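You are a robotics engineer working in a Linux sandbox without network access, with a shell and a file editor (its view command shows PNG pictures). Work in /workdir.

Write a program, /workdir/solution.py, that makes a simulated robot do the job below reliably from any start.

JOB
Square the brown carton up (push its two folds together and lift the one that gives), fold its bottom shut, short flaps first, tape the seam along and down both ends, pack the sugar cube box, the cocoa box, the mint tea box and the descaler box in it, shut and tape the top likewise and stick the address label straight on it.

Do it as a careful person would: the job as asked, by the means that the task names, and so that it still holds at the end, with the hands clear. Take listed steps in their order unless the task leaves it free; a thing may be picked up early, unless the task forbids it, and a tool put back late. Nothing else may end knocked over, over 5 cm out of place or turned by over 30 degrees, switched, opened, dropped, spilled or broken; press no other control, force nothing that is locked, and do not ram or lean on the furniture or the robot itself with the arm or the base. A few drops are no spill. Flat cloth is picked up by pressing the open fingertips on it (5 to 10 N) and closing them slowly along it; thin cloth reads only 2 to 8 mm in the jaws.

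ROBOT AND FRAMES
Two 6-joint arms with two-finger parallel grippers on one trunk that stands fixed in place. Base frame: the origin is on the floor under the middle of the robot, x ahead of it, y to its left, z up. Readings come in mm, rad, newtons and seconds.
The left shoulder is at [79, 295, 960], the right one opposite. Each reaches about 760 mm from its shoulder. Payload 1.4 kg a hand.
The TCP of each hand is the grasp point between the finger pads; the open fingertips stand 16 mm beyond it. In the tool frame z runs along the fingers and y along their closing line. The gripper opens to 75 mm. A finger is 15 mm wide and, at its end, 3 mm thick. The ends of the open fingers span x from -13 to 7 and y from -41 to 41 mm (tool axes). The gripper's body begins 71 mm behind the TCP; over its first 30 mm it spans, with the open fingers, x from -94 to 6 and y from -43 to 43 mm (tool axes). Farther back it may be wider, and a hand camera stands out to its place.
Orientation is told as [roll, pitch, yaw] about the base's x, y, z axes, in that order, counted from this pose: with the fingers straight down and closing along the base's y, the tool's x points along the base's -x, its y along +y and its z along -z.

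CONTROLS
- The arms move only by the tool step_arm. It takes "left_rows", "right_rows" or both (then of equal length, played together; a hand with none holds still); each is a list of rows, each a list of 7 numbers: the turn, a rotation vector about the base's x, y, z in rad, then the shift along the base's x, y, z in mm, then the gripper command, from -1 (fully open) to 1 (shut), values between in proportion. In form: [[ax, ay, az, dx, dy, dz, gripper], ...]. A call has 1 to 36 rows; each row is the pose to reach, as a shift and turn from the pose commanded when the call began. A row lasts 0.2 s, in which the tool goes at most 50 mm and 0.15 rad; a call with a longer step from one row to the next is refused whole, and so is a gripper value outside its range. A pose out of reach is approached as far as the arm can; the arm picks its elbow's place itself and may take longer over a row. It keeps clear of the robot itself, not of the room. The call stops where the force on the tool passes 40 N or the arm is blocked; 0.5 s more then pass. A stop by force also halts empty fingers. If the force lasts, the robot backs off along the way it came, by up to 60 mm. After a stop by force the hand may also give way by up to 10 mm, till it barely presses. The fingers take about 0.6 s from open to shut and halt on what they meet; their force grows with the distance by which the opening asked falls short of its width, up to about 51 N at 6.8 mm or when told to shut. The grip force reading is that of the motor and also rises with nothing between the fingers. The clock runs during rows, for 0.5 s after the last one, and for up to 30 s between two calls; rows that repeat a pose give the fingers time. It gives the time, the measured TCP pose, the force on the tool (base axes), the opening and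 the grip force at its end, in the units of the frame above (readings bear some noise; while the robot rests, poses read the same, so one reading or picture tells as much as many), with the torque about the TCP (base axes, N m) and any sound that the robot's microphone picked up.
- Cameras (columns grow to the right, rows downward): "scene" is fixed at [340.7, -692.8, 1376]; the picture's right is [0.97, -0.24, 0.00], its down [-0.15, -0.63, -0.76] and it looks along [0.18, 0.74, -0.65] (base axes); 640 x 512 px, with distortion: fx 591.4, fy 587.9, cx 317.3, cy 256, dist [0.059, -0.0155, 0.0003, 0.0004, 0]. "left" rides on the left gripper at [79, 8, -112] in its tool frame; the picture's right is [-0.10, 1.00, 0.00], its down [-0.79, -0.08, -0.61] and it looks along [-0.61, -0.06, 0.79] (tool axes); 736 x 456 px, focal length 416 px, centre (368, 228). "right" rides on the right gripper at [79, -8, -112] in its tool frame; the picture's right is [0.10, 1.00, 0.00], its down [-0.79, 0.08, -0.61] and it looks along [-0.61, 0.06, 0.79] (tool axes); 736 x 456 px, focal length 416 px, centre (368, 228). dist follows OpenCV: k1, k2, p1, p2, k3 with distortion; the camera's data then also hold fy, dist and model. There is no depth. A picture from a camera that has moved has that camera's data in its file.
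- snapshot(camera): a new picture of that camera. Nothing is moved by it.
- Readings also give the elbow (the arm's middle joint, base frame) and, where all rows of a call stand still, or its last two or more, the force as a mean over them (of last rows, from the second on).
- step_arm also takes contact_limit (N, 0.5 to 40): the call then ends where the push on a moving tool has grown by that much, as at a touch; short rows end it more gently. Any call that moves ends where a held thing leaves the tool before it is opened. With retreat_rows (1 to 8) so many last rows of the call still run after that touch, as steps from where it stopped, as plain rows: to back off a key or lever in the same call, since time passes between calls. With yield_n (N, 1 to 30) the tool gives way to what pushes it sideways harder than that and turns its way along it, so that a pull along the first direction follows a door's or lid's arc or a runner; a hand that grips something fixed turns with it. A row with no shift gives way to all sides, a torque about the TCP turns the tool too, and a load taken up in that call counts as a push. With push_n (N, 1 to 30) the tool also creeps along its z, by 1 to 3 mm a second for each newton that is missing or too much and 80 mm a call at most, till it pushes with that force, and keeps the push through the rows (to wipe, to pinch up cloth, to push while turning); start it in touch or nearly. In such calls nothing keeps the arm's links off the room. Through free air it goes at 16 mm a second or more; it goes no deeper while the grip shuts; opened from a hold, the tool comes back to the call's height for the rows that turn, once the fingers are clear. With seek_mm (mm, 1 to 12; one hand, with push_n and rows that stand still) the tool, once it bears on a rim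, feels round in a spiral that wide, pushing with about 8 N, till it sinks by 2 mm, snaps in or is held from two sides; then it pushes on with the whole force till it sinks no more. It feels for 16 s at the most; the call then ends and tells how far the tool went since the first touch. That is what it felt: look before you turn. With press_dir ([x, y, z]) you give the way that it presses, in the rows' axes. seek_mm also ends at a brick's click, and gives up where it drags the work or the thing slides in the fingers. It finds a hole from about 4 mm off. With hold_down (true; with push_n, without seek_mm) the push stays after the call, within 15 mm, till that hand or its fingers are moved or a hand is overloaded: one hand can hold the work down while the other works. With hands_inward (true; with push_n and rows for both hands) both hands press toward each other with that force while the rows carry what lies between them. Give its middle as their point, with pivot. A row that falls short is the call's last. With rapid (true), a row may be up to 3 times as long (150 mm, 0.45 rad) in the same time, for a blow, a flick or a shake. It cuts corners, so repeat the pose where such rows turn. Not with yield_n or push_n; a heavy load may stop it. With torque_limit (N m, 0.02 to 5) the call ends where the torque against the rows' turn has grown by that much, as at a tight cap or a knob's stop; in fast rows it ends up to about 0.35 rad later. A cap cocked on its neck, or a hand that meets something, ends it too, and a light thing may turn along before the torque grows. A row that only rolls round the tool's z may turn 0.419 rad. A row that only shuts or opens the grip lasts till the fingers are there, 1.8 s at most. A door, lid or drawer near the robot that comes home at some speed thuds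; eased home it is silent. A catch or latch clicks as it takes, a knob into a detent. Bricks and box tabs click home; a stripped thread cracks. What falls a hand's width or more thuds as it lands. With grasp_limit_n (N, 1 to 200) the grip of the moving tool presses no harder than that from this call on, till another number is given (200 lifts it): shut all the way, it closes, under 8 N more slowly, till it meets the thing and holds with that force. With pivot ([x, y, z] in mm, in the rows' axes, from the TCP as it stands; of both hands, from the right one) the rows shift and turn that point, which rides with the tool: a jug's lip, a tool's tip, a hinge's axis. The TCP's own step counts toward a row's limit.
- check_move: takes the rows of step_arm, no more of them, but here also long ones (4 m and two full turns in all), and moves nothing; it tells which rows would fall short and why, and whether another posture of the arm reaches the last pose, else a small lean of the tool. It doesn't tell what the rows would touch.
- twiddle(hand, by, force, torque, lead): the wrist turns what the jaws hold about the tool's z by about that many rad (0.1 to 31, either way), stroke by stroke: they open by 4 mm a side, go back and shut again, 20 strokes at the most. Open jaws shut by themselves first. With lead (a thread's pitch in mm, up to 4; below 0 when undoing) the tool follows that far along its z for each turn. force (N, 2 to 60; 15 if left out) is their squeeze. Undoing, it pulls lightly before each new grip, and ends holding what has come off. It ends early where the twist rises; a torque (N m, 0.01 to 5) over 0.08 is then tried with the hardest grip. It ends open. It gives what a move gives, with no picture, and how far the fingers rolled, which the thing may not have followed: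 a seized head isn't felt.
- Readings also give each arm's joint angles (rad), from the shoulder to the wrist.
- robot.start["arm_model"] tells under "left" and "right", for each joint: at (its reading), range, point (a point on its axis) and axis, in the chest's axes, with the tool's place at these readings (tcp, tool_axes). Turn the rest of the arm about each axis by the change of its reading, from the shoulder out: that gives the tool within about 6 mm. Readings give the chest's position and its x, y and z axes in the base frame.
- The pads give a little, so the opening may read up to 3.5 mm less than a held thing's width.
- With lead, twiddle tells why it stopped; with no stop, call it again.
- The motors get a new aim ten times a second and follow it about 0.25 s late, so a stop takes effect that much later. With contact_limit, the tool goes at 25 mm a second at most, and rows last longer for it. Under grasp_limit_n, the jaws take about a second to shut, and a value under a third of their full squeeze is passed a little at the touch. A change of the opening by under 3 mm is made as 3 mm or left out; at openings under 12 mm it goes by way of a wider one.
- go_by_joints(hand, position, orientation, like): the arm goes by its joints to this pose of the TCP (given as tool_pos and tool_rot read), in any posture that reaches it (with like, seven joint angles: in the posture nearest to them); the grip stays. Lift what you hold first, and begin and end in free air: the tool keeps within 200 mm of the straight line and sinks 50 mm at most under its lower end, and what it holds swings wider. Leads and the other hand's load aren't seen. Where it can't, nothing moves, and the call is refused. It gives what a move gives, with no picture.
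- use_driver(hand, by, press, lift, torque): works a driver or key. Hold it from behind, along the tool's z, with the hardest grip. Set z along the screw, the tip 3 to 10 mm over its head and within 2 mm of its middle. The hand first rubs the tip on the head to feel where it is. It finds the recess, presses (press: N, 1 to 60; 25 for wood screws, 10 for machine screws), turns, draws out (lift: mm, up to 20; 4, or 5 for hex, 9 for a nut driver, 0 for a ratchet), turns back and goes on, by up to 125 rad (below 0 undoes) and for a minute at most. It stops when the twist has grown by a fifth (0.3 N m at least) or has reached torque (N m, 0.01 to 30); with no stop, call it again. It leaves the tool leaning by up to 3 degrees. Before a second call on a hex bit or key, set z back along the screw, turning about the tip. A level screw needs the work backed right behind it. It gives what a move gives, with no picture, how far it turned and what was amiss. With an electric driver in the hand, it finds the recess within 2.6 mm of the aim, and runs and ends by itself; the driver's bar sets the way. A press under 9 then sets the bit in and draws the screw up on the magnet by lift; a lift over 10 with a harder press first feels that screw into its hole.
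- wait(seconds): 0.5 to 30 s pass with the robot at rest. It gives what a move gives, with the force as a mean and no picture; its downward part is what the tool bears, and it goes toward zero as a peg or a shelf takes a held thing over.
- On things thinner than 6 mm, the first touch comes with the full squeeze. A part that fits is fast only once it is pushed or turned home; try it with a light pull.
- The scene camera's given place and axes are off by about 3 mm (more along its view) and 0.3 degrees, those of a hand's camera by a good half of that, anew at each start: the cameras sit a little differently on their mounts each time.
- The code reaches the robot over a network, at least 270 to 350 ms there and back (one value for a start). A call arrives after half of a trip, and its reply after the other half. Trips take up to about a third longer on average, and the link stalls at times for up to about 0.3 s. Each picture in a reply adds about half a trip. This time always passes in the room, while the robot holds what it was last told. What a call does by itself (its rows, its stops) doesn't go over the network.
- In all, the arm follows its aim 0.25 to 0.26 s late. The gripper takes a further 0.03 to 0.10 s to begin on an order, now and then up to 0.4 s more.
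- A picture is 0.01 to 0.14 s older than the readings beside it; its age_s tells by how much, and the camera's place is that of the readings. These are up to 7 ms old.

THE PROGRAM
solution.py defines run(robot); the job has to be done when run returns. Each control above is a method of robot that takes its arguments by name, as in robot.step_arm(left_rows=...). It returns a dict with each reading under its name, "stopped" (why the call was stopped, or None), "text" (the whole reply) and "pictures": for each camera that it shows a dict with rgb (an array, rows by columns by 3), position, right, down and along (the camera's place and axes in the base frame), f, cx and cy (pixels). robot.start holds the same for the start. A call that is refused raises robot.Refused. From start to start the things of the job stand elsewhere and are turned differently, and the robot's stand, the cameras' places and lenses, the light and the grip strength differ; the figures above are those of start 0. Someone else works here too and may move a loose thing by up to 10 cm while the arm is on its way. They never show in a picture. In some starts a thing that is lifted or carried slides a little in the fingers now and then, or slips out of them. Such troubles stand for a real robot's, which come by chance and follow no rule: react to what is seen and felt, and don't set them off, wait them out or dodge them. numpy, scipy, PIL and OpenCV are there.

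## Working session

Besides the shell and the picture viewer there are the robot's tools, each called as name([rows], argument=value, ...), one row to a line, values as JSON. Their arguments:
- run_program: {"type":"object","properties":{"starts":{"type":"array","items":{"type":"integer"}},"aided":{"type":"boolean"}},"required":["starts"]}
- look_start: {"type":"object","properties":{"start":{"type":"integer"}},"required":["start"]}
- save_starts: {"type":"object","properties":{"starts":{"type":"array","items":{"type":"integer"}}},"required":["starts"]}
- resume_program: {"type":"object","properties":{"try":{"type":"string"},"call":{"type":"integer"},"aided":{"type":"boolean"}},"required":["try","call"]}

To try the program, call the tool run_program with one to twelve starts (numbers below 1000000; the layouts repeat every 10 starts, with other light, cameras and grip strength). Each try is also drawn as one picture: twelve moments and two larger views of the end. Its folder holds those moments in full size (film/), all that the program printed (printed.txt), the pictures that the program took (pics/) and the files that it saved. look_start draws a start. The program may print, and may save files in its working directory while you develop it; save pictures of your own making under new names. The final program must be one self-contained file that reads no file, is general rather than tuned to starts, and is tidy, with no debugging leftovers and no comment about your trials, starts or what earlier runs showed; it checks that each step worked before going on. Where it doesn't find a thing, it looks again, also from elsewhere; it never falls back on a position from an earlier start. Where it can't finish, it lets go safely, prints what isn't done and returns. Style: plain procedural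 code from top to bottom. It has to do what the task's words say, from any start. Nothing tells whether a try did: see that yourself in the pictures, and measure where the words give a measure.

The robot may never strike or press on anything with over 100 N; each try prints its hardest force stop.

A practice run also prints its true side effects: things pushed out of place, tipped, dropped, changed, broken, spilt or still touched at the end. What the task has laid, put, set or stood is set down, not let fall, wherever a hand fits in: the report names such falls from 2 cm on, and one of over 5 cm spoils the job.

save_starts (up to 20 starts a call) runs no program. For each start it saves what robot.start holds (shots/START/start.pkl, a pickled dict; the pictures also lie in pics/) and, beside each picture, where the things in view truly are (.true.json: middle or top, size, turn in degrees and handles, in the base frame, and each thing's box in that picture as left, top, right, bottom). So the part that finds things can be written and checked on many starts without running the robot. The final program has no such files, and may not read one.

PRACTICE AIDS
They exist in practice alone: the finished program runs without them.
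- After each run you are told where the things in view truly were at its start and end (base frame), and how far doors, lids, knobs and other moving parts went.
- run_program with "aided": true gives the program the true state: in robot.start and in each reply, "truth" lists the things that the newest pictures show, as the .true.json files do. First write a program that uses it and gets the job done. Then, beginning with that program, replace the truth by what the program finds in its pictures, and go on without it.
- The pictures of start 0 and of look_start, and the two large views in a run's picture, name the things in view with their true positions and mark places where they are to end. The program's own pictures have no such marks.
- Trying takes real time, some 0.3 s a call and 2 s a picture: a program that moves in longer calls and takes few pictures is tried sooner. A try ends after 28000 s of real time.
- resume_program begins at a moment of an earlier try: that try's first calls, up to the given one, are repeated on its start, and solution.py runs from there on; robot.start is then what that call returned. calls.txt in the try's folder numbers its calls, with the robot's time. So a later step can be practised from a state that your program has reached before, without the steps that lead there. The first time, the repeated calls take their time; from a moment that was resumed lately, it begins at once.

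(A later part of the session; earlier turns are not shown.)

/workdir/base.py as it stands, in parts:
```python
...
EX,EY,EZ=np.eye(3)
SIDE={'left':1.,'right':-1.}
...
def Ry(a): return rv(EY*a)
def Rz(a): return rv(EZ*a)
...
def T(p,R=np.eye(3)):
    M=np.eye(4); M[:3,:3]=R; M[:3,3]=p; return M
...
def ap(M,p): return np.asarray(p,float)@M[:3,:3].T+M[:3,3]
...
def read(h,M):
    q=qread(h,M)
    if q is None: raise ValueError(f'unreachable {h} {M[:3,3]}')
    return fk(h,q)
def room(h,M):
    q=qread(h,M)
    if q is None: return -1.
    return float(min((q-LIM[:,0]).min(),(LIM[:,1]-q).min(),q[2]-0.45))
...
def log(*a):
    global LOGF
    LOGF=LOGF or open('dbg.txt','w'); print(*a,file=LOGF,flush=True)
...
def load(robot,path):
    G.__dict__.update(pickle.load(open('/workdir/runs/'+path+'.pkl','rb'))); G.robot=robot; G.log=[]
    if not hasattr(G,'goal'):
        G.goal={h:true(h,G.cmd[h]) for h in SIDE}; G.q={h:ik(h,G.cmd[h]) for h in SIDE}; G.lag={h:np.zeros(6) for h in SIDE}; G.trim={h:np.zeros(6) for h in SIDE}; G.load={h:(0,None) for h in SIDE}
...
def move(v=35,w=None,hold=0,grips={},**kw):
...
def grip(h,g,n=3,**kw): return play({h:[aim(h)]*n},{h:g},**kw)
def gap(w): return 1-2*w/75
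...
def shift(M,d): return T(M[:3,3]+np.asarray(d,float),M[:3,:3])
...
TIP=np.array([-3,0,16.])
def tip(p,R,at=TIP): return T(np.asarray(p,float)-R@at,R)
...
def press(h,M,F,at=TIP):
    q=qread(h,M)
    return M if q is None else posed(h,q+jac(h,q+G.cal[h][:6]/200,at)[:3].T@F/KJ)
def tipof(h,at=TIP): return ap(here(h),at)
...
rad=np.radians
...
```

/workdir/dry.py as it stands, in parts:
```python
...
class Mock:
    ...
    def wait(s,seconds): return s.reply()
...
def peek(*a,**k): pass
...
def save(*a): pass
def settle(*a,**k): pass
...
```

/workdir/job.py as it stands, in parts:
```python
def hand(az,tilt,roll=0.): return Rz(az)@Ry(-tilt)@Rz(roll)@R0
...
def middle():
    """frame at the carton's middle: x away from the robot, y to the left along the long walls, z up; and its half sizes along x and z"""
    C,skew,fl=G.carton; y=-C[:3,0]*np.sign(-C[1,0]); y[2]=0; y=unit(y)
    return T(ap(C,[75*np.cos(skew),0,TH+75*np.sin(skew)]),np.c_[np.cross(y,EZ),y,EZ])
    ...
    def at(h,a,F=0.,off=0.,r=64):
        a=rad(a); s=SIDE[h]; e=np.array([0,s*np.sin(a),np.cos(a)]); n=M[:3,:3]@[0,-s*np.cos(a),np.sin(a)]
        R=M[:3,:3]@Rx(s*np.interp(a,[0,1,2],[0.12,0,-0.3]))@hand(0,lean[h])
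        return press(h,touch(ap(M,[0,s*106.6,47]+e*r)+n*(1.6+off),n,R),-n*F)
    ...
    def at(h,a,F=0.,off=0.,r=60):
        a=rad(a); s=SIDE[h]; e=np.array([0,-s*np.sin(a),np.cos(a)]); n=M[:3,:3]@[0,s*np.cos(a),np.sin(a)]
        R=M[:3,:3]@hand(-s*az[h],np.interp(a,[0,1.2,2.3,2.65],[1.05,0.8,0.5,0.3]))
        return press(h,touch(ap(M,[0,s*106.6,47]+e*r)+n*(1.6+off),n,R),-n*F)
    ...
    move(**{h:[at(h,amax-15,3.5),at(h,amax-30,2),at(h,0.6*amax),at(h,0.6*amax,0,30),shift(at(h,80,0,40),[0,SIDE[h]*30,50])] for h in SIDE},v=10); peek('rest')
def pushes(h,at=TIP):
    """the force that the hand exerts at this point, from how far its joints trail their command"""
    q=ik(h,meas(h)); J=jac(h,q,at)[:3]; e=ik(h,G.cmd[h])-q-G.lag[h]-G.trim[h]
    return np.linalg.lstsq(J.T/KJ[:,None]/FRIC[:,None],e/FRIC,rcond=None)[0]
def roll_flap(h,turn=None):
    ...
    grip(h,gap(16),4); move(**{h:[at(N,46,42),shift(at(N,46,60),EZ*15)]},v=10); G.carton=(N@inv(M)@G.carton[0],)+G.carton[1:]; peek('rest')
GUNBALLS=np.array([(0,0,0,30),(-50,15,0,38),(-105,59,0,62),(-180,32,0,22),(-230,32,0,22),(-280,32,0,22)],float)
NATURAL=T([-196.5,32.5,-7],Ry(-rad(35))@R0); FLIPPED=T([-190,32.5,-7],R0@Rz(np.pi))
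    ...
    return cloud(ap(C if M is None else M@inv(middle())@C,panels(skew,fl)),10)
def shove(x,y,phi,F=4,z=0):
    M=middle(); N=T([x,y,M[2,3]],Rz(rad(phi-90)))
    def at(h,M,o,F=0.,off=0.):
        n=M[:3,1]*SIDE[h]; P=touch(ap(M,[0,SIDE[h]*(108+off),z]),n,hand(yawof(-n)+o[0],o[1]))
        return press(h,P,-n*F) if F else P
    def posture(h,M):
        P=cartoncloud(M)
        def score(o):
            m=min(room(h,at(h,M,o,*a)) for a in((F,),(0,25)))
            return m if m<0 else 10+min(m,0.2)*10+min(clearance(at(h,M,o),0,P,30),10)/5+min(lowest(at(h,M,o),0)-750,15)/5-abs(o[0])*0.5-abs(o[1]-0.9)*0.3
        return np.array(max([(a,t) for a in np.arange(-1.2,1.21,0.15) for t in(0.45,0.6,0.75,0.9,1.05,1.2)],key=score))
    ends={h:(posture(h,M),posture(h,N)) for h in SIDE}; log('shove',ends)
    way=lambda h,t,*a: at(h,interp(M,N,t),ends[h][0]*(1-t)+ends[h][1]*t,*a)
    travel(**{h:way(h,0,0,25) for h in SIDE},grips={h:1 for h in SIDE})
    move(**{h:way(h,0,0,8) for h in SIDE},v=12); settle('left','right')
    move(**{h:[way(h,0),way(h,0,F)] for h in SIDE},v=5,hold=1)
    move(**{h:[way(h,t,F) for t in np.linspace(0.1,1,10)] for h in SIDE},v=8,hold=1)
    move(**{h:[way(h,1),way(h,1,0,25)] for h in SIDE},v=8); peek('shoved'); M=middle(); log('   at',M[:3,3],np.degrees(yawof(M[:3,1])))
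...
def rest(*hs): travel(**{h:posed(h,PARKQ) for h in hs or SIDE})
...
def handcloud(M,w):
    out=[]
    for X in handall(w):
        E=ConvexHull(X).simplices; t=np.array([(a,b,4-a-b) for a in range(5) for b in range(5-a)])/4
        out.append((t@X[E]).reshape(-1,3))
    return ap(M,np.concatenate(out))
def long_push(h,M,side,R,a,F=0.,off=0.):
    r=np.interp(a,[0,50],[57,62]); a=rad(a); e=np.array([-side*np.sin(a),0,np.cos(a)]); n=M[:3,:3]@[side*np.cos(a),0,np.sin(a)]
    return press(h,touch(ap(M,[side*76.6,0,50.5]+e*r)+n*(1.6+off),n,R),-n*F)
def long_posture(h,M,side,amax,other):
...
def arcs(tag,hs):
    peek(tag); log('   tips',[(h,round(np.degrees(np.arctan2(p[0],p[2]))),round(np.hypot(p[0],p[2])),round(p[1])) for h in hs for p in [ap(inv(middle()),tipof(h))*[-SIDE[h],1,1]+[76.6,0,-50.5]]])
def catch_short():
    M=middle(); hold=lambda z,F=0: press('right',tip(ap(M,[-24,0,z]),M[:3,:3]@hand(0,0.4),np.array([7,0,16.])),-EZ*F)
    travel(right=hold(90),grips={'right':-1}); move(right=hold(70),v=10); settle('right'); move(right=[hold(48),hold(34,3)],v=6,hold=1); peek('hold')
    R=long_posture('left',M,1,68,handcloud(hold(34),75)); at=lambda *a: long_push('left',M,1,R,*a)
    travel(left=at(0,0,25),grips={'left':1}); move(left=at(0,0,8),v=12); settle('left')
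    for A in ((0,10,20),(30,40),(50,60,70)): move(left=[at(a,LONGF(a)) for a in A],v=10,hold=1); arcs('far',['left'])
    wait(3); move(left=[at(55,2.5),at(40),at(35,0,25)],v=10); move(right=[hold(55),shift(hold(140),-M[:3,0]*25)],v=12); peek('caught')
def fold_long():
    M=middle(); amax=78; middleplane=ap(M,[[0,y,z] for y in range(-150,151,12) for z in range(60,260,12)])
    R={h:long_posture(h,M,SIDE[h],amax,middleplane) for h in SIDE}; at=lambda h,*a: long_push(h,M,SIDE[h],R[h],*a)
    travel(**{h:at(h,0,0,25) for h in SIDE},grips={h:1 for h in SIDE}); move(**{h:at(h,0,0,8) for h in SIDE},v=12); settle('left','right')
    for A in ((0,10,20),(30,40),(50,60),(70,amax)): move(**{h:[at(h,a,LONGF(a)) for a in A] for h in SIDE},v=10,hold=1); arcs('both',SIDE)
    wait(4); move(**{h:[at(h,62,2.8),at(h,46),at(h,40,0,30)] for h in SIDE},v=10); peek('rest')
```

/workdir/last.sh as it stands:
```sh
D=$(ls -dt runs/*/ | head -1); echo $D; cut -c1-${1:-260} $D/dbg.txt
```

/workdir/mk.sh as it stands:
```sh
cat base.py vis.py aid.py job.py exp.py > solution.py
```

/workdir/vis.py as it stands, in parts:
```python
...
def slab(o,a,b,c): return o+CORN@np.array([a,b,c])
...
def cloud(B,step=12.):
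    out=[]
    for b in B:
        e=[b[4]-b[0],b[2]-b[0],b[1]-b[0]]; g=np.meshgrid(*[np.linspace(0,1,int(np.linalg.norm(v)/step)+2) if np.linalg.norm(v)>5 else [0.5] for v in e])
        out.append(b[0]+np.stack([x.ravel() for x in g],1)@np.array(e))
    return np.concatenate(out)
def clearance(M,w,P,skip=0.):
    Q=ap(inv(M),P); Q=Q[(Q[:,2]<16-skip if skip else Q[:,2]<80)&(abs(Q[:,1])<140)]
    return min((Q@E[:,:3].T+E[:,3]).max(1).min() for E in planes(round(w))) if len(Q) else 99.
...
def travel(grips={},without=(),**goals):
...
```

```bash
cd /workdir && sh last.sh 260 | sed 's/u \[.*skew//'
```

```text
runs/072_start2/
travel right 1 lack 0
#427 t=1044.7 R [420.5 -75.6 893.3] e=[0.2 1.  3.6] r=[ 0.2 -0.3  0.2] F=[-2.2 -2.4  0.4] w=74.7/0.1; 
   settled 2 ('right', array([0.7, 0.1, 0.2]))
#431 t=1051.3 R [420.5 -76.7 853.2] e=[8.5 5.  9.9] r=[ 1.3 -2.2 -0.3] F=[1.8 0.9 2.4] w=74.7/0.1; 
   TRUE hold mid [441.4 -65.9 802.2]  87 flaps [ 90.  90.  90.  90.   0. 100.  -1.  99.] 10 0.5
long left (np.float64(-1.6), 1.3, 1.5707963267948966) 12.6932010416906
travel left 1 lack 0
#434 t=1060.3 L [521.7  -6.2 904.6] e=[-2.1  0.8 -9.4] r=[ 0.3  1.1 -0.1] F=[ 9.3 -0.8 -2.3] w=0.0/38.7; 
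   settled 2 ('left', array([ 0.1, -0. ,  3.2]))
#438 t=1066.0 L [502.9 -15.8 909.3] e=[16.8  9.7 -1.6] r=[ 0.5 -2.2  2.9] F=[11.3  0.7 -1.1] w=0.0/38.0; 
   TRUE far mid [436.4 -68.2 802.5]  87 flaps [ 90.  90.  90.  90.   8. 101.  -1. 100.] 10 0.7
   tips [('left', -2, 52, 1)]
#440 t=1068.3 L [476.5 -26.7 891.9] e=[14.6  8.4 -1.5] r=[ 0.5 -1.9  2.8] F=[ 8.   1.8 -1. ] w=0.0/38.2; 
   TRUE far mid [407.5 -81.5 802.3]  87 flaps [ 90.  90.  90.  90.   7. 102.  -1. 100.] 10 0.5
   tips [('left', -8, 35, -5)]
#442 t=1071.0 L [466.7 -30.8 856.5] e=[22.4  9.   3.2] r=[ 0.7 -3.6  4. ] F=[7.2 1.2 0. ] w=0.0/37.9; 
   TRUE far mid [396.3 -87.9 802.2]  87 flaps [ 90.  90.  90.  90.   0. 103.  -1. 101.] 10 0.7
   tips [('left', -102, 9, 4)]
#445 t=1078.5 L [500.6 -17.9 930.4] e=[-1.3  0.3  3.6] r=[-0.1 -0.3 -0.3] F=[-9.6 -0.5  0.8] w=0.0/38.1; 
#446 t=1081.6 R [399.3 -89.1 960.3] e=[ 1.3 -1.1  0.6] r=[ 0.  -0.2 -0.4] F=[ 0.   0.1 -2.7] w=74.7/0.1; 
   TRUE caught mid [396.3 -87.8 802.2]  87 flaps [90. 90. 90. 90.  0. 78. -1. 86.] 11 0.7
long left (np.float64(-1.8), 1.1, 0) 14.001976215793517
long right (np.float64(0.2), 1.1, 0) 15.143310090827802
travel left 1 lack 0
travel right 1 lack 4
#450 t=1126.9 L [479.9 -29.7 909.1] e=[-1.6  1.2 -5.1] r=[ 0.2  0.7 -0.1] F=[10.  -2.3 -0.1] w=0.0/38.8; R [ 300.6 -133.   913. ] e=[ 1.1 -0.4 -1.3] r=[-0.3  0.2 -0.1] F=[-3.4  0.1  1.6] w=0.0/37.6; 
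   settled 2 ('left', array([-0.6,  0.3,  1.3])) ('right', array([-0.5,  0.4, -0.1]))
#454 t=1132.9 L [461.4 -39.2 912.4] e=[23.7  9.7  3.7] r=[-0.3 -4.6  2.3] F=[ 2.9  2.5 -2. ] w=0.0/38.7; R [ 317.1 -128.6  894.8] e=[-13.7 -14.8 -23.8] r=[-4.9  4.4 -0.2] F=[-8.1 -4.7 -0.5] w=0.0/37.5; 
   TRUE both mid [397.7 -87.1 802.3]  88 flaps [90. 90. 90. 90. 11. 78.  2. 87.] 10 0.7
   tips [('left', 8, 56, 0), ('right', 1, 36, -4)]
#456 t=1135.2 L [453.2 -44.1 909.7] e=[39.1  9.5 18.3] r=[-1.6 -8.3  3. ] F=[8.9 3.4 2.5] w=0.0/38.2; R [ 318.9 -131.1  868.2] e=[-24.1 -23.2 -34.5] r=[-7.1  6.8  0.1] F=[-9.3 -5.4  1. ] w=0.0/37.5; 
   TRUE both mid [397.8 -87.3 802.2]  88 flaps [90. 90. 90. 90. 19. 78.  2. 88.] 10 0.6
   tips [('left', 18, 55, 0), ('right', 3, 9, -6)]
#458 t=1137.5 L [455.7 -48.7 902.9] e=[53.8  4.8 34.5] r=[ -3.9 -12.4   3.6] F=[10.9  2.7  5.7] w=0.0/38.0; R [ 326.5 -134.7  854. ] e=[-20.2 -26.1 -21.8] r=[-7.   4.7 -0.9] F=[-15.2  -8.5   9.2] w=0.0/37.5; 
   TRUE both mid [402.8 -86.1 802.3]  88 flaps [90. 90. 90. 90. 24. 78.  2. 88.] 10 0.6
   tips [('left', 25, 50, -3), ('right', 176, 6, -14)]
#460 t=1139.8 L [470.3 -49.  893.9] e=[71.3  1.2 49.5] r=[ -5.2 -16.6   4.4] F=[7.4 4.2 7.8] w=0.0/38.3; R [ 339.7 -134.   851.6] e=[ -4.3 -20.5   5.1] r=[-4.8 -1.3 -2.9] F=[-20.3  -8.5  20.9] w=0.0/37.4; 
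   TRUE both mid [416.3 -83.2 802.3]  88 flaps [90. 90. 90. 90. 25. 79.  2. 88.] 10 0.8
   tips [('left', 30, 41, -7), ('right', -175, 8, -16)]
#463 t=1148.3 L [463. -42. 935.] e=[4.6 0.7 7.3] r=[-0.3 -1.8  0.5] F=[-7.2  1.5 -1.3] w=0.0/38.2; R [ 322.7 -121.   924.6] e=[-1.3 -1.  -1.6] r=[-0.2  0.1  0. ] F=[ 3.3  2.3 -2.6] w=0.0/37.3; 
   TRUE rest mid [408.3 -81.4 802.3]  88 flaps [90. 90. 90. 90. 17. 78.  2. 88.] 10 0.6
```

```bash
cd /workdir && cat dry.py && cat an.py && cat > t.py <<'E'
exec(open('base.py').read()+open('vis.py').read()+open('aid.py').read()+open('job.py').read())
def pinch(M,s,a,tilt,roll,back=0.,r=48):
    a=rad(a); R=Ry(-s*a)@hand(-np.pi/2,rad(tilt),roll)
    return M@T([s*76.6,88+back,50.5]+np.array([-s*np.sin(a),0,np.cos(a)])*r,R)
for z in (802,876):
  for s in (1,-1):
    print('z',z,'side',s)
    for x,y in ((440,-60),(500,-80),(500,-30),(560,-80)):
        row=[]
        for phi in (90,100,110,120,130,145,160):
            M=T([x,y,z],Rz(rad(phi-90)))
            best=max((min(room('left',pinch(M,s,a,t,ro,b)) for a,b in((0,45),(0,0),(20,0),(40,0),(60,0),(82,0),(46,45))),t,ro) for t in (40,50,60,70,80,90) for ro in (0,np.pi))
            row.append('%5.2f/%d/%d'%(best[0],best[1],best[2]))
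        print(x,y,*row)
E
python3 t.py
```

```text
import os,sys,re
os.makedirs('/workdir/tmp/dry',exist_ok=True); src=open('/workdir/solution.py').read(); os.chdir('/workdir/tmp/dry')
exec(src)
class Mock:
    def __init__(s): s.start={}; s.P=None
    def reply(s):
        r={'text':'clock','stopped':None,'clock':0}
        for h in SIDE:
            M=s.P[h]; r.update({h+'_tool_pos':M[:3,3].copy(),h+'_tool_rot':rpy(M[:3,:3]),h+'_wrist_force':[0,0,0],h+'_gripper_width':(1-G.grip[h])*37.5,h+'_grasp_force':0})
        return r
    def step_arm(s,left_rows=None,right_rows=None,**k):
        s.P=dict(G.cmd)
        for h,rows in (('left',left_rows),('right',right_rows)):
            if rows:
                for x in rows:
                    s.P[h]=T(G.cmd[h][:3,3]+x[3:6],rv(x[:3])@G.cmd[h][:3,:3]); m=margin(h,s.P[h])
                    if m<s.worst[0]: s.worst=(m,h,G.n,ik(h,s.P[h]))
        return s.reply()
    def wait(s,seconds): return s.reply()
    def go_by_joints(s,hand,position,orientation): s.P[hand]=T(position,Rof(orientation)); return s.reply()
def peek(*a,**k): pass
def snap(*a,**k): pass
def save(*a): pass
def settle(*a,**k): pass
def round_corner(M,start,lam): move(right=roller(M,*((-100,62) if start else (122,40)),lam))
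def moved(N): G.carton=(N@inv(middle())@G.carton[0],)+G.carton[1:]
_shove,_tumble,_stand=shove,tumble,stand_up
def shove(x,y,phi,**k): _shove(x,y,phi,**k); moved(T([x,y,middle()[2,3]],Rz(rad(phi-90))))
def tumble(p,high,*a): _tumble(p,high,*a); moved(T([*p,750+high],Ry(np.pi/2)))
def stand_up(x,y): _stand(x,y); moved(T([x,y,803.7],middle()[:3,:3]@Ry(np.pi/2)))
_splay=splay
def splay(): _splay(); G.carton[2][[5,7]]=-1.05
def say(*a): pass
m=Mock(); m.worst=(9,)
run(m); print('dry ok, calls',G.n,'worst',m.worst); os.system('grep MARGIN dbg.txt | head -5')
exec(open('/workdir/base.py').read()); exec(open('/workdir/vis.py').read())
from PIL import Image
def L(run): return pickle.load(open(f'/workdir/runs/{run}/log.pkl','rb'))
def grid(ims,cols,out='/workdir/tmp/m.png'):
    h=max(i.shape[0] for i in ims); w=max(i.shape[1] for i in ims); rows=(len(ims)+cols-1)//cols
    W=np.zeros((h*rows,w*cols,3),'u1')
    for j,i in enumerate(ims): W[j//cols*h:j//cols*h+i.shape[0],j%cols*w:j%cols*w+i.shape[1]]=i
    Image.fromarray(W).save(out)
def gam(i,g=0.6): return (255*(i/255.)**g).astype('u1')
z 802 side 1
440 -60  0.05/60/3 -0.04/40/0  0.00/40/0  0.09/40/0  0.24/40/0  0.33/50/0  0.19/60/0
500 -80  0.20/80/0  0.16/40/0  0.18/40/0  0.25/40/0  0.36/40/0  0.42/50/0  0.30/60/0
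500 -30  0.23/50/3  0.06/40/0  0.06/40/0  0.11/40/0  0.22/40/0  0.33/40/0  0.32/60/0
560 -80  0.10/90/0  0.28/90/0  0.24/50/0  0.37/40/0  0.46/40/0  0.49/50/0  0.40/60/0
z 802 side -1
440 -60  0.06/80/0  0.16/80/0  0.21/70/0  0.25/60/0  0.28/50/0  0.21/40/0  0.02/40/0
500 -80  0.15/90/0  0.26/80/0  0.29/70/0  0.33/60/0  0.37/50/0  0.42/40/0  0.23/40/0
500 -30  0.04/90/0  0.15/80/0  0.18/70/0  0.22/60/0  0.26/50/0  0.41/40/0  0.17/40/0
560 -80  0.13/90/0  0.24/90/0  0.40/80/0  0.43/70/0  0.46/60/0  0.47/40/0  0.41/40/0
z 876 side 1
440 -60  0.23/50/0  0.25/40/0  0.29/40/0  0.36/40/0  0.49/40/0  0.34/50/0  0.36/70/0
500 -80  0.23/70/0  0.30/60/0  0.33/50/0  0.47/40/0  0.57/40/0  0.44/50/0  0.45/70/0
500 -30  0.16/80/0  0.27/50/0  0.32/40/0  0.37/40/0  0.46/40/0  0.48/50/0  0.35/60/0
560 -80  0.10/90/0  0.34/80/0  0.39/60/0  0.46/50/0  0.51/50/0  0.55/50/0  0.52/70/0
z 876 side -1
440 -60  0.13/90/0  0.25/80/0  0.29/70/0  0.33/60/0  0.38/50/0  0.46/40/0  0.31/40/0
500 -80  0.15/90/0  0.35/90/0  0.39/80/0  0.43/70/0  0.47/60/0  0.52/40/0  0.46/40/0
500 -30  0.04/90/0  0.24/90/0  0.36/80/0  0.39/70/0  0.44/60/0  0.43/50/0  0.42/40/0
560 -80  0.13/90/0  0.34/90/0  0.43/80/0  0.46/70/0  0.50/60/0  0.61/50/0  0.48/50/0
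```

```bash
cd /workdir && cat > t.py <<'E'
exec(open('base.py').read()+open('vis.py').read()+open('aid.py').read()+open('job.py').read())
def pinch(M,s,a,tilt,roll,back=0.,r=52,y=90):
    a=rad(a); R=Ry(-s*a)@hand(-np.pi/2,rad(tilt),roll)
    return M@T([s*76.6,y,50.5]+np.array([-s*np.sin(a),0,np.cos(a)])*r,R)@T([0,0,-back])
def flapcloud(M,s,a):
    a=rad(a); return cloud([ap(M,slab(np.array([s*76.6,-102,50.5]),EY*204,np.array([-s*np.sin(a),0,np.cos(a)])*76.3,EX*0.1))],6)
for z in (802,876):
  for s in (1,-1):
    print('z',z,'side',s)
    for x,y,phi in ((500,-80,145),(500,-80,130),(530,-80,145)):
        M=T([x,y,z],Rz(rad(phi-90)))
        box=cloud([ap(M,slab(np.array([-78,-108,-52.]),EX*156,EY*216,EZ*102))])
        P=np.r_[box,flapcloud(M,-s,0 if s>0 else 88)]
        if s>0: H=tip(ap(M,[-24,0,45]),M[:3,:3]@hand(0,0.4),np.array([7,0,16.])); w=75
        else: H=tip(ap(M,[25,-50,54]),M[:3,:3]@hand(0,0.)); w=0
        Hc=handcloud(H,w); print(x,y,phi,'right room %.2f'%room('right',H),'clear %.0f'%clearance(H,w,np.r_[flapcloud(M,-1,0),flapcloud(M,s,40),flapcloud(M,s,60),flapcloud(M,s,75)]))
        for ro in (0,np.pi):
            row=[]
            for t in (40,50,60,70,80,90):
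                W=[pinch(M,s,a,t,ro,b) for a,b in((0,45),(0,0),(20,0),(40,0),(60,0),(75,0),(46,45))]
                m=min(room('left',X) for X in W)
                row.append('%d: %5.2f c%3.0f h%3.0f'%(t,m,min(clearance(X,3,P) for X in W),min(clearance(X,3,Hc) for X in W)))
            print('   ',int(ro),*row,sep=' | ')
E
python3 t.py
```

```text
z 802 side 1
500 -80 145 right room 0.81 clear 4
    | 0 | 40:  0.32 c-15 h -7 | 50:  0.47 c-13 h  4 | 60:  0.38 c-10 h 21 | 70:  0.17 c  2 h 29 | 80: -0.00 c  2 h 31 | 90: -0.16 c  0 h 29
    | 3 | 40: -1.04 c -3 h 26 | 50: -1.05 c  1 h 34 | 60: -1.06 c -1 h 37 | 70: -1.06 c -2 h 34 | 80: -1.07 c -3 h 29 | 90: -1.08 c -5 h 27
500 -80 130 right room 0.88 clear 4
    | 0 | 40:  0.61 c-15 h -7 | 50:  0.38 c-13 h  4 | 60:  0.20 c-10 h 21 | 70:  0.06 c  1 h 29 | 80: -0.06 c  1 h 31 | 90: -0.16 c  1 h 29
    | 3 | 40: -0.72 c -3 h 26 | 50: -0.76 c  1 h 34 | 60: -0.82 c  0 h 37 | 70: -0.90 c -3 h 34 | 80: -0.99 c -4 h 29 | 90: -1.08 c -5 h 27
530 -80 145 right room 0.72 clear 4
    | 0 | 40:  0.37 c-15 h -7 | 50:  0.53 c-13 h  4 | 60:  0.42 c-10 h 21 | 70:  0.22 c  2 h 29 | 80:  0.06 c  2 h 31 | 90: -0.09 c  0 h 29
    | 3 | 40: -1.01 c -3 h 26 | 50: -1.02 c  1 h 34 | 60: -1.03 c -1 h 37 | 70: -1.05 c -2 h 34 | 80: -1.06 c -3 h 29 | 90: -1.08 c -5 h 27
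z 802 side -1
500 -80 145 right room -1.00 clear 18
    | 0 | 40:  0.56 c -6 h 40 | 50:  0.43 c -3 h 53 | 60:  0.23 c  2 h 68 | 70:  0.07 c  2 h 87 | 80: -0.06 c  2 h 99 | 90: -0.17 c  0 h 99
    | 3 | 40: -0.79 c  2 h 57 | 50: -0.83 c  1 h 64 | 60: -0.88 c -1 h 72 | 70: -0.94 c -2 h 80 | 80: -1.01 c -3 h 91 | 90: -1.08 c -5 h 99
500 -80 130 right room -1.00 clear 18
    | 0 | 40:  0.27 c -5 h 40 | 50:  0.40 c -3 h 53 | 60:  0.44 c  2 h 68 | 70:  0.21 c  1 h 87 | 80:  0.03 c  1 h 99 | 90: -0.15 c  1 h 99
    | 3 | 40: -1.05 c  2 h 57 | 50: -1.05 c  1 h 64 | 60: -1.06 c  0 h 72 | 70: -1.06 c -3 h 80 | 80: -1.07 c -4 h 91 | 90: -1.08 c -5 h 99
530 -80 145 right room -1.00 clear 18
    | 0 | 40:  0.53 c -6 h 40 | 50:  0.52 c -3 h 53 | 60:  0.32 c  2 h 68 | 70:  0.16 c  2 h 87 | 80:  0.02 c  2 h 99 | 90: -0.09 c  0 h 99
    | 3 | 40: -0.84 c  2 h 57 | 50: -0.87 c  1 h 64 | 60: -0.91 c -1 h 72 | 70: -0.96 c -2 h 80 | 80: -1.02 c -3 h 91 | 90: -1.08 c -5 h 99
z 876 side 1
500 -80 145 right room 0.54 clear 4
    | 0 | 40:  0.32 c-15 h -7 | 50:  0.47 c-13 h  4 | 60:  0.62 c-10 h 21 | 70:  0.42 c  2 h 29 | 80:  0.26 c  2 h 31 | 90:  0.12 c  0 h 29
    | 3 | 40: -1.04 c -3 h 26 | 50: -1.05 c  1 h 34 | 60: -1.06 c -1 h 37 | 70: -1.06 c -2 h 34 | 80: -1.07 c -3 h 29 | 90: -1.08 c -5 h 27
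500 -80 130 right room 0.61 clear 4
    | 0 | 40:  0.63 c-15 h -7 | 50:  0.63 c-13 h  4 | 60:  0.47 c-10 h 21 | 70:  0.33 c  1 h 29 | 80:  0.21 c  1 h 31 | 90:  0.11 c  1 h 29
    | 3 | 40: -0.72 c -3 h 26 | 50: -0.76 c  1 h 34 | 60: -0.82 c  0 h 37 | 70: -0.90 c -3 h 34 | 80: -0.99 c -4 h 29 | 90: -1.08 c -5 h 27
530 -80 145 right room 0.44 clear 4
    | 0 | 40:  0.37 c-15 h -7 | 50:  0.53 c-13 h  4 | 60:  0.64 c-10 h 21 | 70:  0.45 c  2 h 29 | 80:  0.30 c  2 h 31 | 90:  0.17 c  0 h 29
    | 3 | 40: -1.01 c -3 h 26 | 50: -1.02 c  1 h 34 | 60: -1.03 c -1 h 37 | 70: -1.05 c -2 h 34 | 80: -1.06 c -3 h 29 | 90: -1.08 c -5 h 27
z 876 side -1
500 -80 145 right room -1.00 clear 18
    | 0 | 40:  0.56 c -6 h 40 | 50:  0.67 c -3 h 53 | 60:  0.49 c  2 h 68 | 70:  0.34 c  2 h 87 | 80:  0.22 c  2 h 99 | 90:  0.11 c  0 h 99
    | 3 | 40: -0.79 c  2 h 57 | 50: -0.83 c  1 h 64 | 60: -0.88 c -1 h 72 | 70: -0.94 c -2 h 80 | 80: -1.01 c -3 h 91 | 90: -1.08 c -5 h 99
500 -80 130 right room -1.00 clear 18
    | 0 | 40:  0.27 c -5 h 40 | 50:  0.40 c -3 h 53 | 60:  0.57 c  2 h 68 | 70:  0.45 c  1 h 87 | 80:  0.28 c  1 h 99 | 90:  0.13 c  1 h 99
    | 3 | 40: -1.05 c  2 h 57 | 50: -1.05 c  1 h 64 | 60: -1.06 c  0 h 72 | 70: -1.06 c -3 h 80 | 80: -1.07 c -4 h 91 | 90: -1.08 c -5 h 99
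530 -80 145 right room -1.00 clear 18
    | 0 | 40:  0.53 c -6 h 40 | 50:  0.71 c -3 h 53 | 60:  0.55 c  2 h 68 | 70:  0.40 c  2 h 87 | 80:  0.27 c  2 h 99 | 90:  0.16 c  0 h 99
    | 3 | 40: -0.84 c  2 h 57 | 50: -0.87 c  1 h 64 | 60: -0.91 c -1 h 72 | 70: -0.96 c -2 h 80 | 80: -1.02 c -3 h 91 | 90: -1.08 c -5 h 99
```

```bash
cd /workdir && python3 - <<'E'
s=open('job.py').read()
s=s[:s.index('def catch_short():')]
s=s.replace("-abs(o[0])*0.5-abs(o[1]-0.9)*0.3","-abs(o[0])*0.5+o[1]*1.5").replace("def shove(x,y,phi,F=4,z=0):","def shove(x,y,phi,F=7,z=0):")
s+='''def fold_long():
    M=middle(); hold=lambda z,F=0: press('right',tip(ap(M,[-24,0,z]),M[:3,:3]@hand(0,0.4),np.array([7,0,16.])),-EZ*F)
    def pinch(a,back=0.,F=(0,0)):
        a=rad(a); P=M@T([76.6-50*np.sin(a),90,50.5+50*np.cos(a)],Ry(-a)@hand(-np.pi/2,rad(70)))@T([0,0,-back])
        return press('left',P,-M[:3,0]*F[0]-EZ*F[1])
    travel(right=hold(90),grips={'right':-1}); move(right=hold(70),v=10); settle('right'); move(right=[hold(48),hold(36,2)],v=6,hold=1); peek('hold')
    travel(left=pinch(0,50),grips={'left':gap(40)}); move(left=pinch(0,36),v=12); settle('left'); move(left=pinch(0),v=10); settle('left')
    grip('left',1,5); peek('pinch')
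    for A in ((3,10,20,30),(40,50,60),(70,80)): move(left=[pinch(a,0,(0,3)) for a in A],v=8,w=0.07,hold=1); peek('held %d'%A[-1])
    move(right=[hold(55),shift(hold(140),-M[:3,0]*25)],v=12); peek('caught')
    N=middle(); R=long_posture('right',N,-1,76,handcloud(pinch(80),3)); start=tipof('left'); at=lambda *a: long_push('right',N,-1,R,*a)
    travel(right=at(0,0,25),grips={'right':1}); move(right=at(0,0,8),v=12); settle('right')
    a=-6; F=0; N0=N
    for k in range(30):
        a+=7; n=N[:3,:3]@[-np.cos(rad(a)),0,np.sin(rad(a))]
        move(right=at(a,F),left=pinch(80,0,(F*np.cos(rad(a))*0.8,4)),v=8,hold=1,quiet=True)
        N=shift(N0,(tipof('left')-start)*[1,1,0]); behind=(tipof('right')-ap(at(a),TIP))@n
        F=np.clip(F+behind/((ap(at(a),TIP)-ap(at(a,1),TIP))@n),0,10); a-=behind
        log(k,'a %.0f F %.1f'%(a,F),N[:3,3]-N0[:3,3])
        if k%3==2: arcs('push',['right'])
        if a>74: break
    wait(3); arcs('push',['right']); move(right=[at(62,F*0.45),at(46),at(40,0,30)],left=[pinch(80,0,(0,3))]*3,v=10)
    move(left=[pinch(a,0,(0,F)) for a,F in ((66,1.5),(56,0.7),(47,0))],v=8,w=0.06,hold=1)
    grip('left',gap(16),4); move(left=[pinch(47,42),shift(pinch(47,60),EZ*15)],v=10); peek('rest')
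'''
open('job.py','w').write(s)
E
cat > exp.py <<'E'
def run(robot):
    load(robot,'071_start2/st_short'); shove(510,-80,145); save('shoved'); fold_long(); save('long')
E
sh mk.sh; python3 dry.py; grep -E "long|shove" tmp/dry/dbg.txt
```

```text
dry ok, calls 460 worst (0.12885326860438084, 'left', 440, array([ 1. ,  0.9,  2.2, -1.4,  2.3, -1.3]))
shove {'left': (array([-0. ,  1.1]), array([-0. ,  1.1])), 'right': (array([-0.5,  1.1]), array([-1.2,  1.1]))}
long right (np.float64(1.0), 1.1, 0) 15.156196812478841
```

resume_program(try="071_start2", call=425, aided=true)

```text
start 2: the program ran to its end; ended at 1150 s after 56 calls; force stops 0; side effects: parcel back top is still touched; picture: runs/073_start2/film.png
truly, at the start (base frame, mm): brown carton middle [455.0, 44.0, 752.0], turned -90.0 degrees; sugar cube box middle [360.0, 244.0, 768.0], turned 0.0 degrees; brown carton inside top [410.0, 44.0, 828.0], turned -90.0 degrees; cocoa box middle [360.0, 344.0, 770.0], turned 0.0 degrees; mint tea box middle [485.0, 244.0, 770.0], turned 0.0 degrees; descaler box middle [485.0, 344.0, 765.0], turned 0.0 degrees; address label middle [614.0, 269.0, 825.0], turned -90.0 degrees; brown carton front bottom flap middle [366.0, 44.0, 752.0], turned to 0.0 degrees (shut 90.0, open 0.0); brown carton left bottom flap middle [370.0, 74.0, 758.0], turned to 0.0 degrees (shut 90.0, open 0.0); brown carton back bottom flap middle [366.0, -106.0, 761.0], turned to 0.0 degrees (shut 90.0, open 0.0); brown carton right bottom flap middle [370.0, -136.0, 754.0], turned to -0.0 degrees (shut 90.0, open 0.0); brown carton left wall middle [455.0, 74.0, 758.0], turned to 2.0 degrees (shut 90.0, open 0.0); brown carton back wall middle [455.0, -106.0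, 761.0], turned to 178.0 degrees (shut 90.0, open 0.0); brown carton right wall middle [455.0, -136.0, 754.0], turned to 2.0 degrees (shut 90.0, open 0.0); brown carton left top flap middle [540.0, 74.0, 758.0], turned to 0.0 degrees (shut 90.0, open 0.0); brown carton front top flap middle [544.0, 44.0, 752.0], turned to 0.0 degrees (shut 90.0, open 0.0)
truly, at the end (base frame, mm): brown carton middle [556.0, -17.0, 802.0], turned -40.0 degrees; mint tea box middle [573.0, -90.0, 777.0], turned -41.0 degrees; address label middle [614.0, 269.0, 825.0], turned -90.0 degrees; brown carton back top flap middle [465.0, -135.0, 891.0], turned to 6.7 degrees (shut 90.0, open 0.0); brown carton left top flap middle [458.0, -33.0, 850.0], turned to 88.6 degrees (shut 90.0, open 0.0); brown carton back wall middle [462.0, -139.0, 802.0], turned to 92.6 degrees (shut 90.0, open 0.0); brown carton right top flap middle [561.0, -124.0, 851.0], turned to 87.5 degrees (shut 90.0, open 0.0); brown carton front top flap middle [538.0, -39.0, 879.0], turned to 46.7 degrees (shut 90.0, open 0.0); brown carton right wall middle [591.0, -147.0, 802.0], turned to 87.4 degrees (shut 90.0, open 0.0); red tape gun middle [522.0, -328.0, 779.0], turned 56.0 degrees; carton leaflet middle [790.0, -61.0, 883.0], turned -90.0 degrees; label feeder middle [640.0, 269.0, 787.0], turned -90.0 degrees
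truly, parts that move: brown carton front bottom flap turns from 90 (shut) to 0 (open) degrees: 0 at the start, 0 to 90 on the way, 90 at the end; brown carton left bottom flap turns from 90 (shut) to 0 (open) degrees: 0 at the start, 0 to 89.7 on the way, 89.7 at the end; brown carton back bottom flap turns from 90 (shut) to 0 (open) degrees: 0 at the start, 0 to 90 on the way, 90 at the end; brown carton right bottom flap turns from 90 (shut) to 0 (open) degrees: -0 at the start, -0 to -0 on the way, -0 at the end; brown carton left wall turns from 90 (shut) to 0 (open) degrees: 2 at the start, 2 to 87.4 on the way, 87.4 at the end; brown carton back wall turns from 90 (shut) to 0 (open) degrees: 178 at the start, 92.6 to 178 on the way, 92.6 at the end; brown carton right wall turns from 90 (shut) to 0 (open) degrees: 2 at the start, 2 to 87.4 on the way, 87.4 at the end; brown carton left top flap turns from 90 (shut) to 0 (open) degrees: 0 at the start, 0 to 95.3 on the way, 88.6 at the end
SAVED shoved call 435
SAVED long call 481
```

```bash
cd /workdir && sh last.sh 220 | sed 's/u \[.*skew//' | grep -v '^#'
```

```text
runs/073_start2/
shove {'left': (array([-0. ,  1.1]), array([-0. ,  1.1])), 'right': (array([-0.5,  1.1]), array([-1.2,  1.1]))}
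travel left 1 lack 0
travel right 1 lack 0
   settled 2 ('left', array([-0.5, -0.4,  1.1])) ('right', array([10. , -6.2, 13.2]))
   TRUE shoved mid [487.2 -98.8 802.1]  87 flaps [90. 90. 90. 90.  0. 78. -1. 79.] 9 0.7
   at [487.2 -98.8 802.1] 132.08633316280427
travel right 2 lack 0
   settled 2 ('right', array([ 0.7, -0.7,  2.4]))
   TRUE hold mid [ 493.  -100.5  802.2]  87 flaps [90. 90. 90. 90.  0. 86. -1. 94.] 11 0.7
travel left 2 lack 0
   settled 1 ('left', array([ 0.6, -0.4,  0.6]))
   settled 1 ('left', array([ 0.7, -0.3,  0.5]))
   TRUE pinch mid [ 493.  -100.5  802.2]  87 flaps [90. 90. 90. 90. -0. 86. -1. 95.] 11 0.7
   TRUE held 30 mid [ 493.1 -100.5  802.6]  87 flaps [90. 90. 90. 90. 28. 87. -1. 95.] 10 0.7
   TRUE held 60 mid [ 493.1 -100.6  802.2]  87 flaps [90. 90. 90. 90. 58. 87. -1. 95.] 10 0.7
   TRUE held 80 mid [ 492.9 -100.6  802.2]  87 flaps [90. 90. 90. 90. 79. 88. -1. 95.] 11 0.7
   TRUE caught mid [ 493.2 -100.6  802.2]  87 flaps [90. 90. 90. 90. 79. 88. -1. 89.] 10 0.6
long right (np.float64(0.8), 1.1, 0) 15.156264027768957
travel right 2 lack 0
   settled 2 ('right', array([0.5, 0.3, 0.3]))
0 a -0 F 0.4 [-0.1 -0.1  0. ]
1 a 7 F 0.4 [-0.4 -0.9  0. ]
2 a 11 F 2.7 [-0.4 -0.8  0. ]
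   TRUE push mid [ 493.1 -100.6  802.2]  87 flaps [90. 90. 90. 90. 80. 89.  4. 89.] 9 0.6
   tips [('right', 5, 52, 0)]
3 a 16 F 4.2 [-0.9 -1.6  0. ]
4 a 21 F 6.7 [-0.9 -1.8  0. ]
5 a 26 F 8.6 [-1.  -2.5  0. ]
   TRUE push mid [ 493.1 -100.6  802.4]  87 flaps [90. 90. 90. 90. 80. 89. 16. 89.] 9 0.5
   tips [('right', 20, 40, 2)]
6 a 33 F 8.7 [-1.1 -2.8  0. ]
7 a 42 F 6.5 [0.6 0.8 0. ]
8 a 58 F 1.2 [3.6 6.2 0. ]
   TRUE push mid [500.5 -90.6 802.3]  87 flaps [90. 90. 90. 90. 80. 89.  8. 89.] 9 0.7
   tips [('right', 52, 3, 9)]
9 a 74 F 0.0 [10.2 21.5  0. ]
   TRUE push mid [511.4 -73.6 802.2]  87 flaps [90. 90. 90. 90. 80. 89.  8. 90.] 9 0.7
   tips [('right', 33, 5, 2)]
   TRUE rest mid [509.1 -78.2 802.2]  87 flaps [90. 90. 90. 90. 47. 88.  7. 89.] 9 0.6
```

```bash
cd /workdir && cat > t.py <<'E'
exec(open('base.py').read()+open('vis.py').read()+open('aid.py').read()+open('job.py').read())
def pinch(h,M,s,a,tilt,roll,back=0.,r=50,y=90):
    a=rad(a); R=Ry(-s*a)@hand(-SIDE[h]*np.pi/2,rad(tilt),roll)
    return M@T([s*76.6,y*SIDE[h],50.5]+np.array([-s*np.sin(a),0,np.cos(a)])*r,R)@T([0,0,-back])
def best(h,M,s,first):
    o=[]
    for ro in (0,np.pi):
        for t in ((50,60,70,80,90) if ro else (70,80,90,100) if first else (60,70,80,90,100)):
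            o.append((min(room(h,pinch(h,M,s,a,t,ro,b)) for a,b in((0,40),(0,0),(25,0),(50,0),(78,0),(46,40))),t,int(ro)))
    return max(o)
for z in (802,876):
  res=[]
  for x in (400,440,480,520,560):
    for y in (-80,-40,0,40):
      for phi in (75,80,85,90,95,100,105,110):
        M=T([x,y,z],Rz(rad(phi-90)))
        for h1,h2 in (('left','right'),('right','left')):
            a=best(h1,M,1,True); b=best(h2,M,-1,False); res.append((round(min(a[0],b[0]),2),x,y,phi,h1,a[1:],b[1:]))
  res.sort(reverse=True); print(z,*res[:14],sep='\n')
E
python3 t.py
```

```text
802
(0.16, 400, -80, 95, 'right', (50, 3), (80, 0))
(0.13, 400, 40, 85, 'left', (70, 3), (80, 0))
(0.13, 400, -40, 95, 'right', (70, 3), (80, 0))
(0.13, 400, -80, 90, 'right', (70, 3), (80, 0))
(0.12, 400, 0, 100, 'right', (60, 3), (80, 0))
(0.12, 400, 0, 80, 'left', (60, 3), (80, 0))
(0.11, 440, 40, 85, 'left', (50, 3), (80, 0))
(0.11, 440, -40, 95, 'right', (50, 3), (80, 0))
(0.11, 440, -80, 90, 'right', (60, 3), (80, 0))
(0.1, 400, 40, 105, 'right', (50, 3), (80, 0))
(0.1, 400, 40, 80, 'left', (50, 3), (80, 0))
(0.1, 400, -40, 100, 'right', (50, 3), (80, 0))
(0.1, 400, -40, 75, 'left', (50, 3), (80, 0))
(0.09, 440, -80, 85, 'right', (70, 3), (90, 0))
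876
(0.13, 400, -80, 90, 'right', (50, 3), (90, 0))
(0.11, 400, -80, 85, 'right', (60, 3), (90, 0))
(0.1, 400, 40, 90, 'left', (60, 3), (90, 0))
(0.1, 400, 40, 85, 'left', (50, 3), (80, 0))
(0.1, 400, -40, 95, 'right', (50, 3), (80, 0))
(0.1, 400, -40, 90, 'right', (60, 3), (90, 0))
(0.09, 440, -80, 85, 'right', (60, 3), (90, 0))
(0.08, 440, 40, 90, 'left', (60, 3), (90, 0))
(0.08, 440, -40, 90, 'right', (60, 3), (90, 0))
(0.07, 480, -80, 85, 'right', (60, 3), (90, 0))
(0.07, 440, 0, 95, 'right', (60, 3), (90, 0))
(0.07, 440, 0, 85, 'left', (60, 3), (90, 0))
(0.07, 400, 0, 95, 'right', (60, 3), (90, 0))
(0.07, 400, 0, 85, 'left', (60, 3), (90, 0))
```

View /workdir/runs/073_start2/film.png

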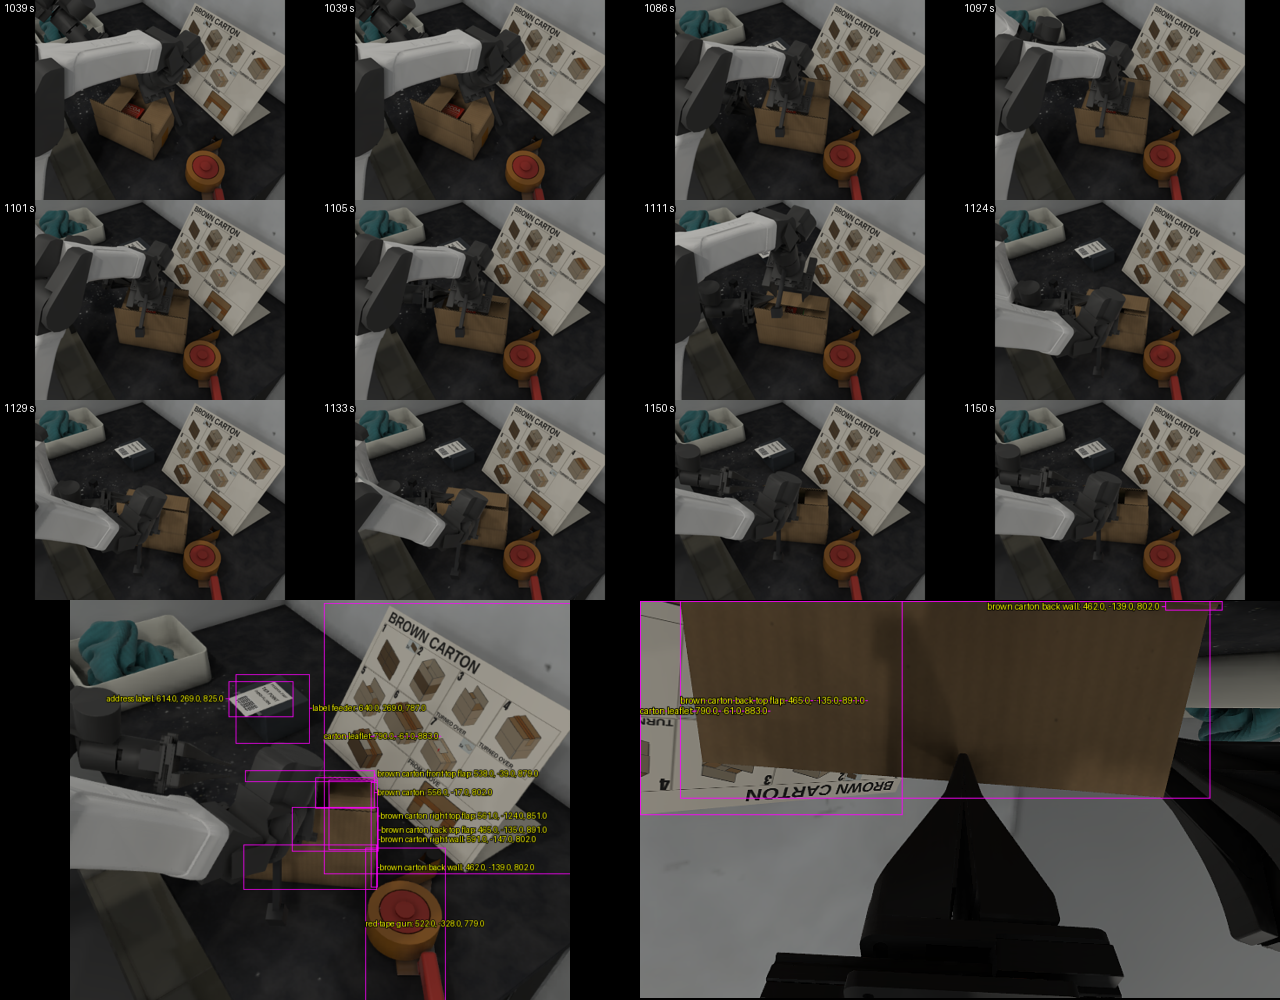

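```bash
cd /workdir && python3 - <<'E'
s=open('job.py').read()
s=s[:s.index('def long_push(')]
i=s.index('def pushes('); j=s.index('GUNBALLS=')
s=s[:i]+s[j:]
s+='''def roll_flap(side):
    M=middle()
    def pinch(a,back=0.,F=0.):
        a=rad(a); P=M@T([side*(76.6-50*np.sin(a)),90,50.5+50*np.cos(a)],Ry(-side*a)@hand(-np.pi/2,tilt))@T([0,0,-back])
        return press('left',P,-EZ*F)
    for tilt in rad([75,70,65,60,55]):
        if min(room('left',pinch(*w)) for w in((0,50),(0,),(30,0,3),(55,0,3),(80,0,3),(47,60)))>0.18 or side>0 and tilt<rad(71): break
    log('roll',side,np.degrees(tilt))
    travel(left=pinch(0,50),grips={'left':gap(40)}); move(left=pinch(0,36),v=12); settle('left'); move(left=pinch(0),v=10); settle('left')
    grip('left',1,5); peek('pinch')
    for A in ((3,10),(20,30),(40,50,60),(70,80)): move(left=[pinch(a,0,3) for a in A],v=8,w=0.07,hold=1); peek('held %d'%A[-1])
    wait(3); move(left=[pinch(a,0,F) for a,F in ((66,1.5),(56,0.7),(47,0))],v=8,w=0.06,hold=1)
    grip('left',gap(16),4); move(left=[pinch(47,42),shift(pinch(47,60),EZ*15)],v=10); peek('rest')
def fold_long():
    M=middle(); hold=lambda z,F=0: press('right',tip(ap(M,[-24,0,z]),M[:3,:3]@hand(0,0.4),np.array([7,0,16.])),-EZ*F)
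    travel(right=hold(90),grips={'right':-1}); move(right=hold(70),v=10); settle('right'); move(right=[hold(48),hold(36,2)],v=6,hold=1); peek('hold')
    roll_flap(1)
    move(right=[hold(55),shift(hold(140),-M[:3,0]*25)],v=12); peek('caught'); rest('right'); save('far')
    roll_flap(-1)
'''
open('job.py','w').write(s)
E
cat > exp.py <<'E'
def run(robot):
    load(robot,'073_start2/st_shoved'); fold_long(); save('long')
E
sh mk.sh; python3 dry.py; grep -E "roll" tmp/dry/dbg.txt
```

```text
dry ok, calls 464 worst (0.03397364137958547, 'left', 445, array([ 0.9,  0.9,  2.3, -1.5,  2. , -1.4]))
roll 1 70.0
roll -1 59.99999999999999
```

resume_program(try="073_start2", call=435, aided=true)

```text
start 2: the program ran to its end; ended at 1164 s after 50 calls; force stops 0; side effects: none; picture: runs/074_start2/film.png
truly, at the start (base frame, mm): brown carton middle [455.0, 44.0, 752.0], turned -90.0 degrees; sugar cube box middle [360.0, 244.0, 768.0], turned 0.0 degrees; brown carton inside top [410.0, 44.0, 828.0], turned -90.0 degrees; cocoa box middle [360.0, 344.0, 770.0], turned 0.0 degrees; mint tea box middle [485.0, 244.0, 770.0], turned 0.0 degrees; descaler box middle [485.0, 344.0, 765.0], turned 0.0 degrees; address label middle [614.0, 269.0, 825.0], turned -90.0 degrees; brown carton front bottom flap middle [366.0, 44.0, 752.0], turned to 0.0 degrees (shut 90.0, open 0.0); brown carton left bottom flap middle [370.0, 74.0, 758.0], turned to 0.0 degrees (shut 90.0, open 0.0); brown carton back bottom flap middle [366.0, -106.0, 761.0], turned to 0.0 degrees (shut 90.0, open 0.0); brown carton right bottom flap middle [370.0, -136.0, 754.0], turned to -0.0 degrees (shut 90.0, open 0.0); brown carton left wall middle [455.0, 74.0, 758.0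], turned to 2.0 degrees (shut 90.0, open 0.0); brown carton back wall middle [455.0, -106.0, 761.0], turned to 178.0 degrees (shut 90.0, open 0.0); brown carton right wall middle [455.0, -136.0, 754.0], turned to 2.0 degrees (shut 90.0, open 0.0); brown carton left top flap middle [540.0, 74.0, 758.0], turned to 0.0 degrees (shut 90.0, open 0.0); brown carton front top flap middle [544.0, 44.0, 752.0], turned to 0.0 degrees (shut 90.0, open 0.0)
truly, at the end (base frame, mm): brown carton middle [562.0, -89.0, 803.0], turned -62.0 degrees; cocoa box middle [503.0, -65.0, 777.0], turned -64.0 degrees; mint tea box middle [552.0, -159.0, 777.0], turned -62.0 degrees; address label middle [614.0, 269.0, 825.0], turned -90.0 degrees; brown carton left top flap middle [463.0, -65.0, 851.0], turned to 87.2 degrees (shut 90.0, open 0.0); brown carton left wall middle [445.0, -31.0, 802.0], turned to 89.0 degrees (shut 90.0, open 0.0); brown carton back top flap middle [442.0, -154.0, 887.0], turned to 27.6 degrees (shut 90.0, open 0.0); brown carton front top flap middle [539.0, -101.0, 881.0], turned to 42.8 degrees (shut 90.0, open 0.0); brown carton back wall middle [427.0, -162.0, 802.0], turned to 91.0 degrees (shut 90.0, open 0.0); brown carton right top flap middle [526.0, -187.0, 852.0], turned to 85.7 degrees (shut 90.0, open 0.0); brown carton right wall middle [544.0, -221.0, 802.0], turned to 89.0 degrees (shut 90.0, open 0.0); red tape gun middle [524.0, -336.0, 779.0], turned 54.0 degrees; label feeder middle [640.0, 269.0, 787.0], turned -90.0 degrees; carton leaflet middle [790.0, -61.0, 883.0], turned -90.0 degrees
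truly, parts that move: brown carton front bottom flap turns from 90 (shut) to 0 (open) degrees: 0 at the start, 0 to 90 on the way, 90 at the end; brown carton left bottom flap turns from 90 (shut) to 0 (open) degrees: 0 at the start, 0 to 89.7 on the way, 89.7 at the end; brown carton back bottom flap turns from 90 (shut) to 0 (open) degrees: 0 at the start, 0 to 90 on the way, 89.9 at the end; brown carton right bottom flap turns from 90 (shut) to 0 (open) degrees: -0 at the start, -0 to -0 on the way, -0 at the end; brown carton left wall turns from 90 (shut) to 0 (open) degrees: 2 at the start, 2 to 89.1 on the way, 89 at the end; brown carton back wall turns from 90 (shut) to 0 (open) degrees: 178 at the start, 90.9 to 178 on the way, 91 at the end; brown carton right wall turns from 90 (shut) to 0 (open) degrees: 2 at the start, 2 to 89.1 on the way, 89 at the end; brown carton left top flap turns from 90 (shut) to 0 (open) degrees: 0 at the start, 0 to 95.4 on the way, 87.2 at the end
SAVED far call 466
SAVED long call 485
```

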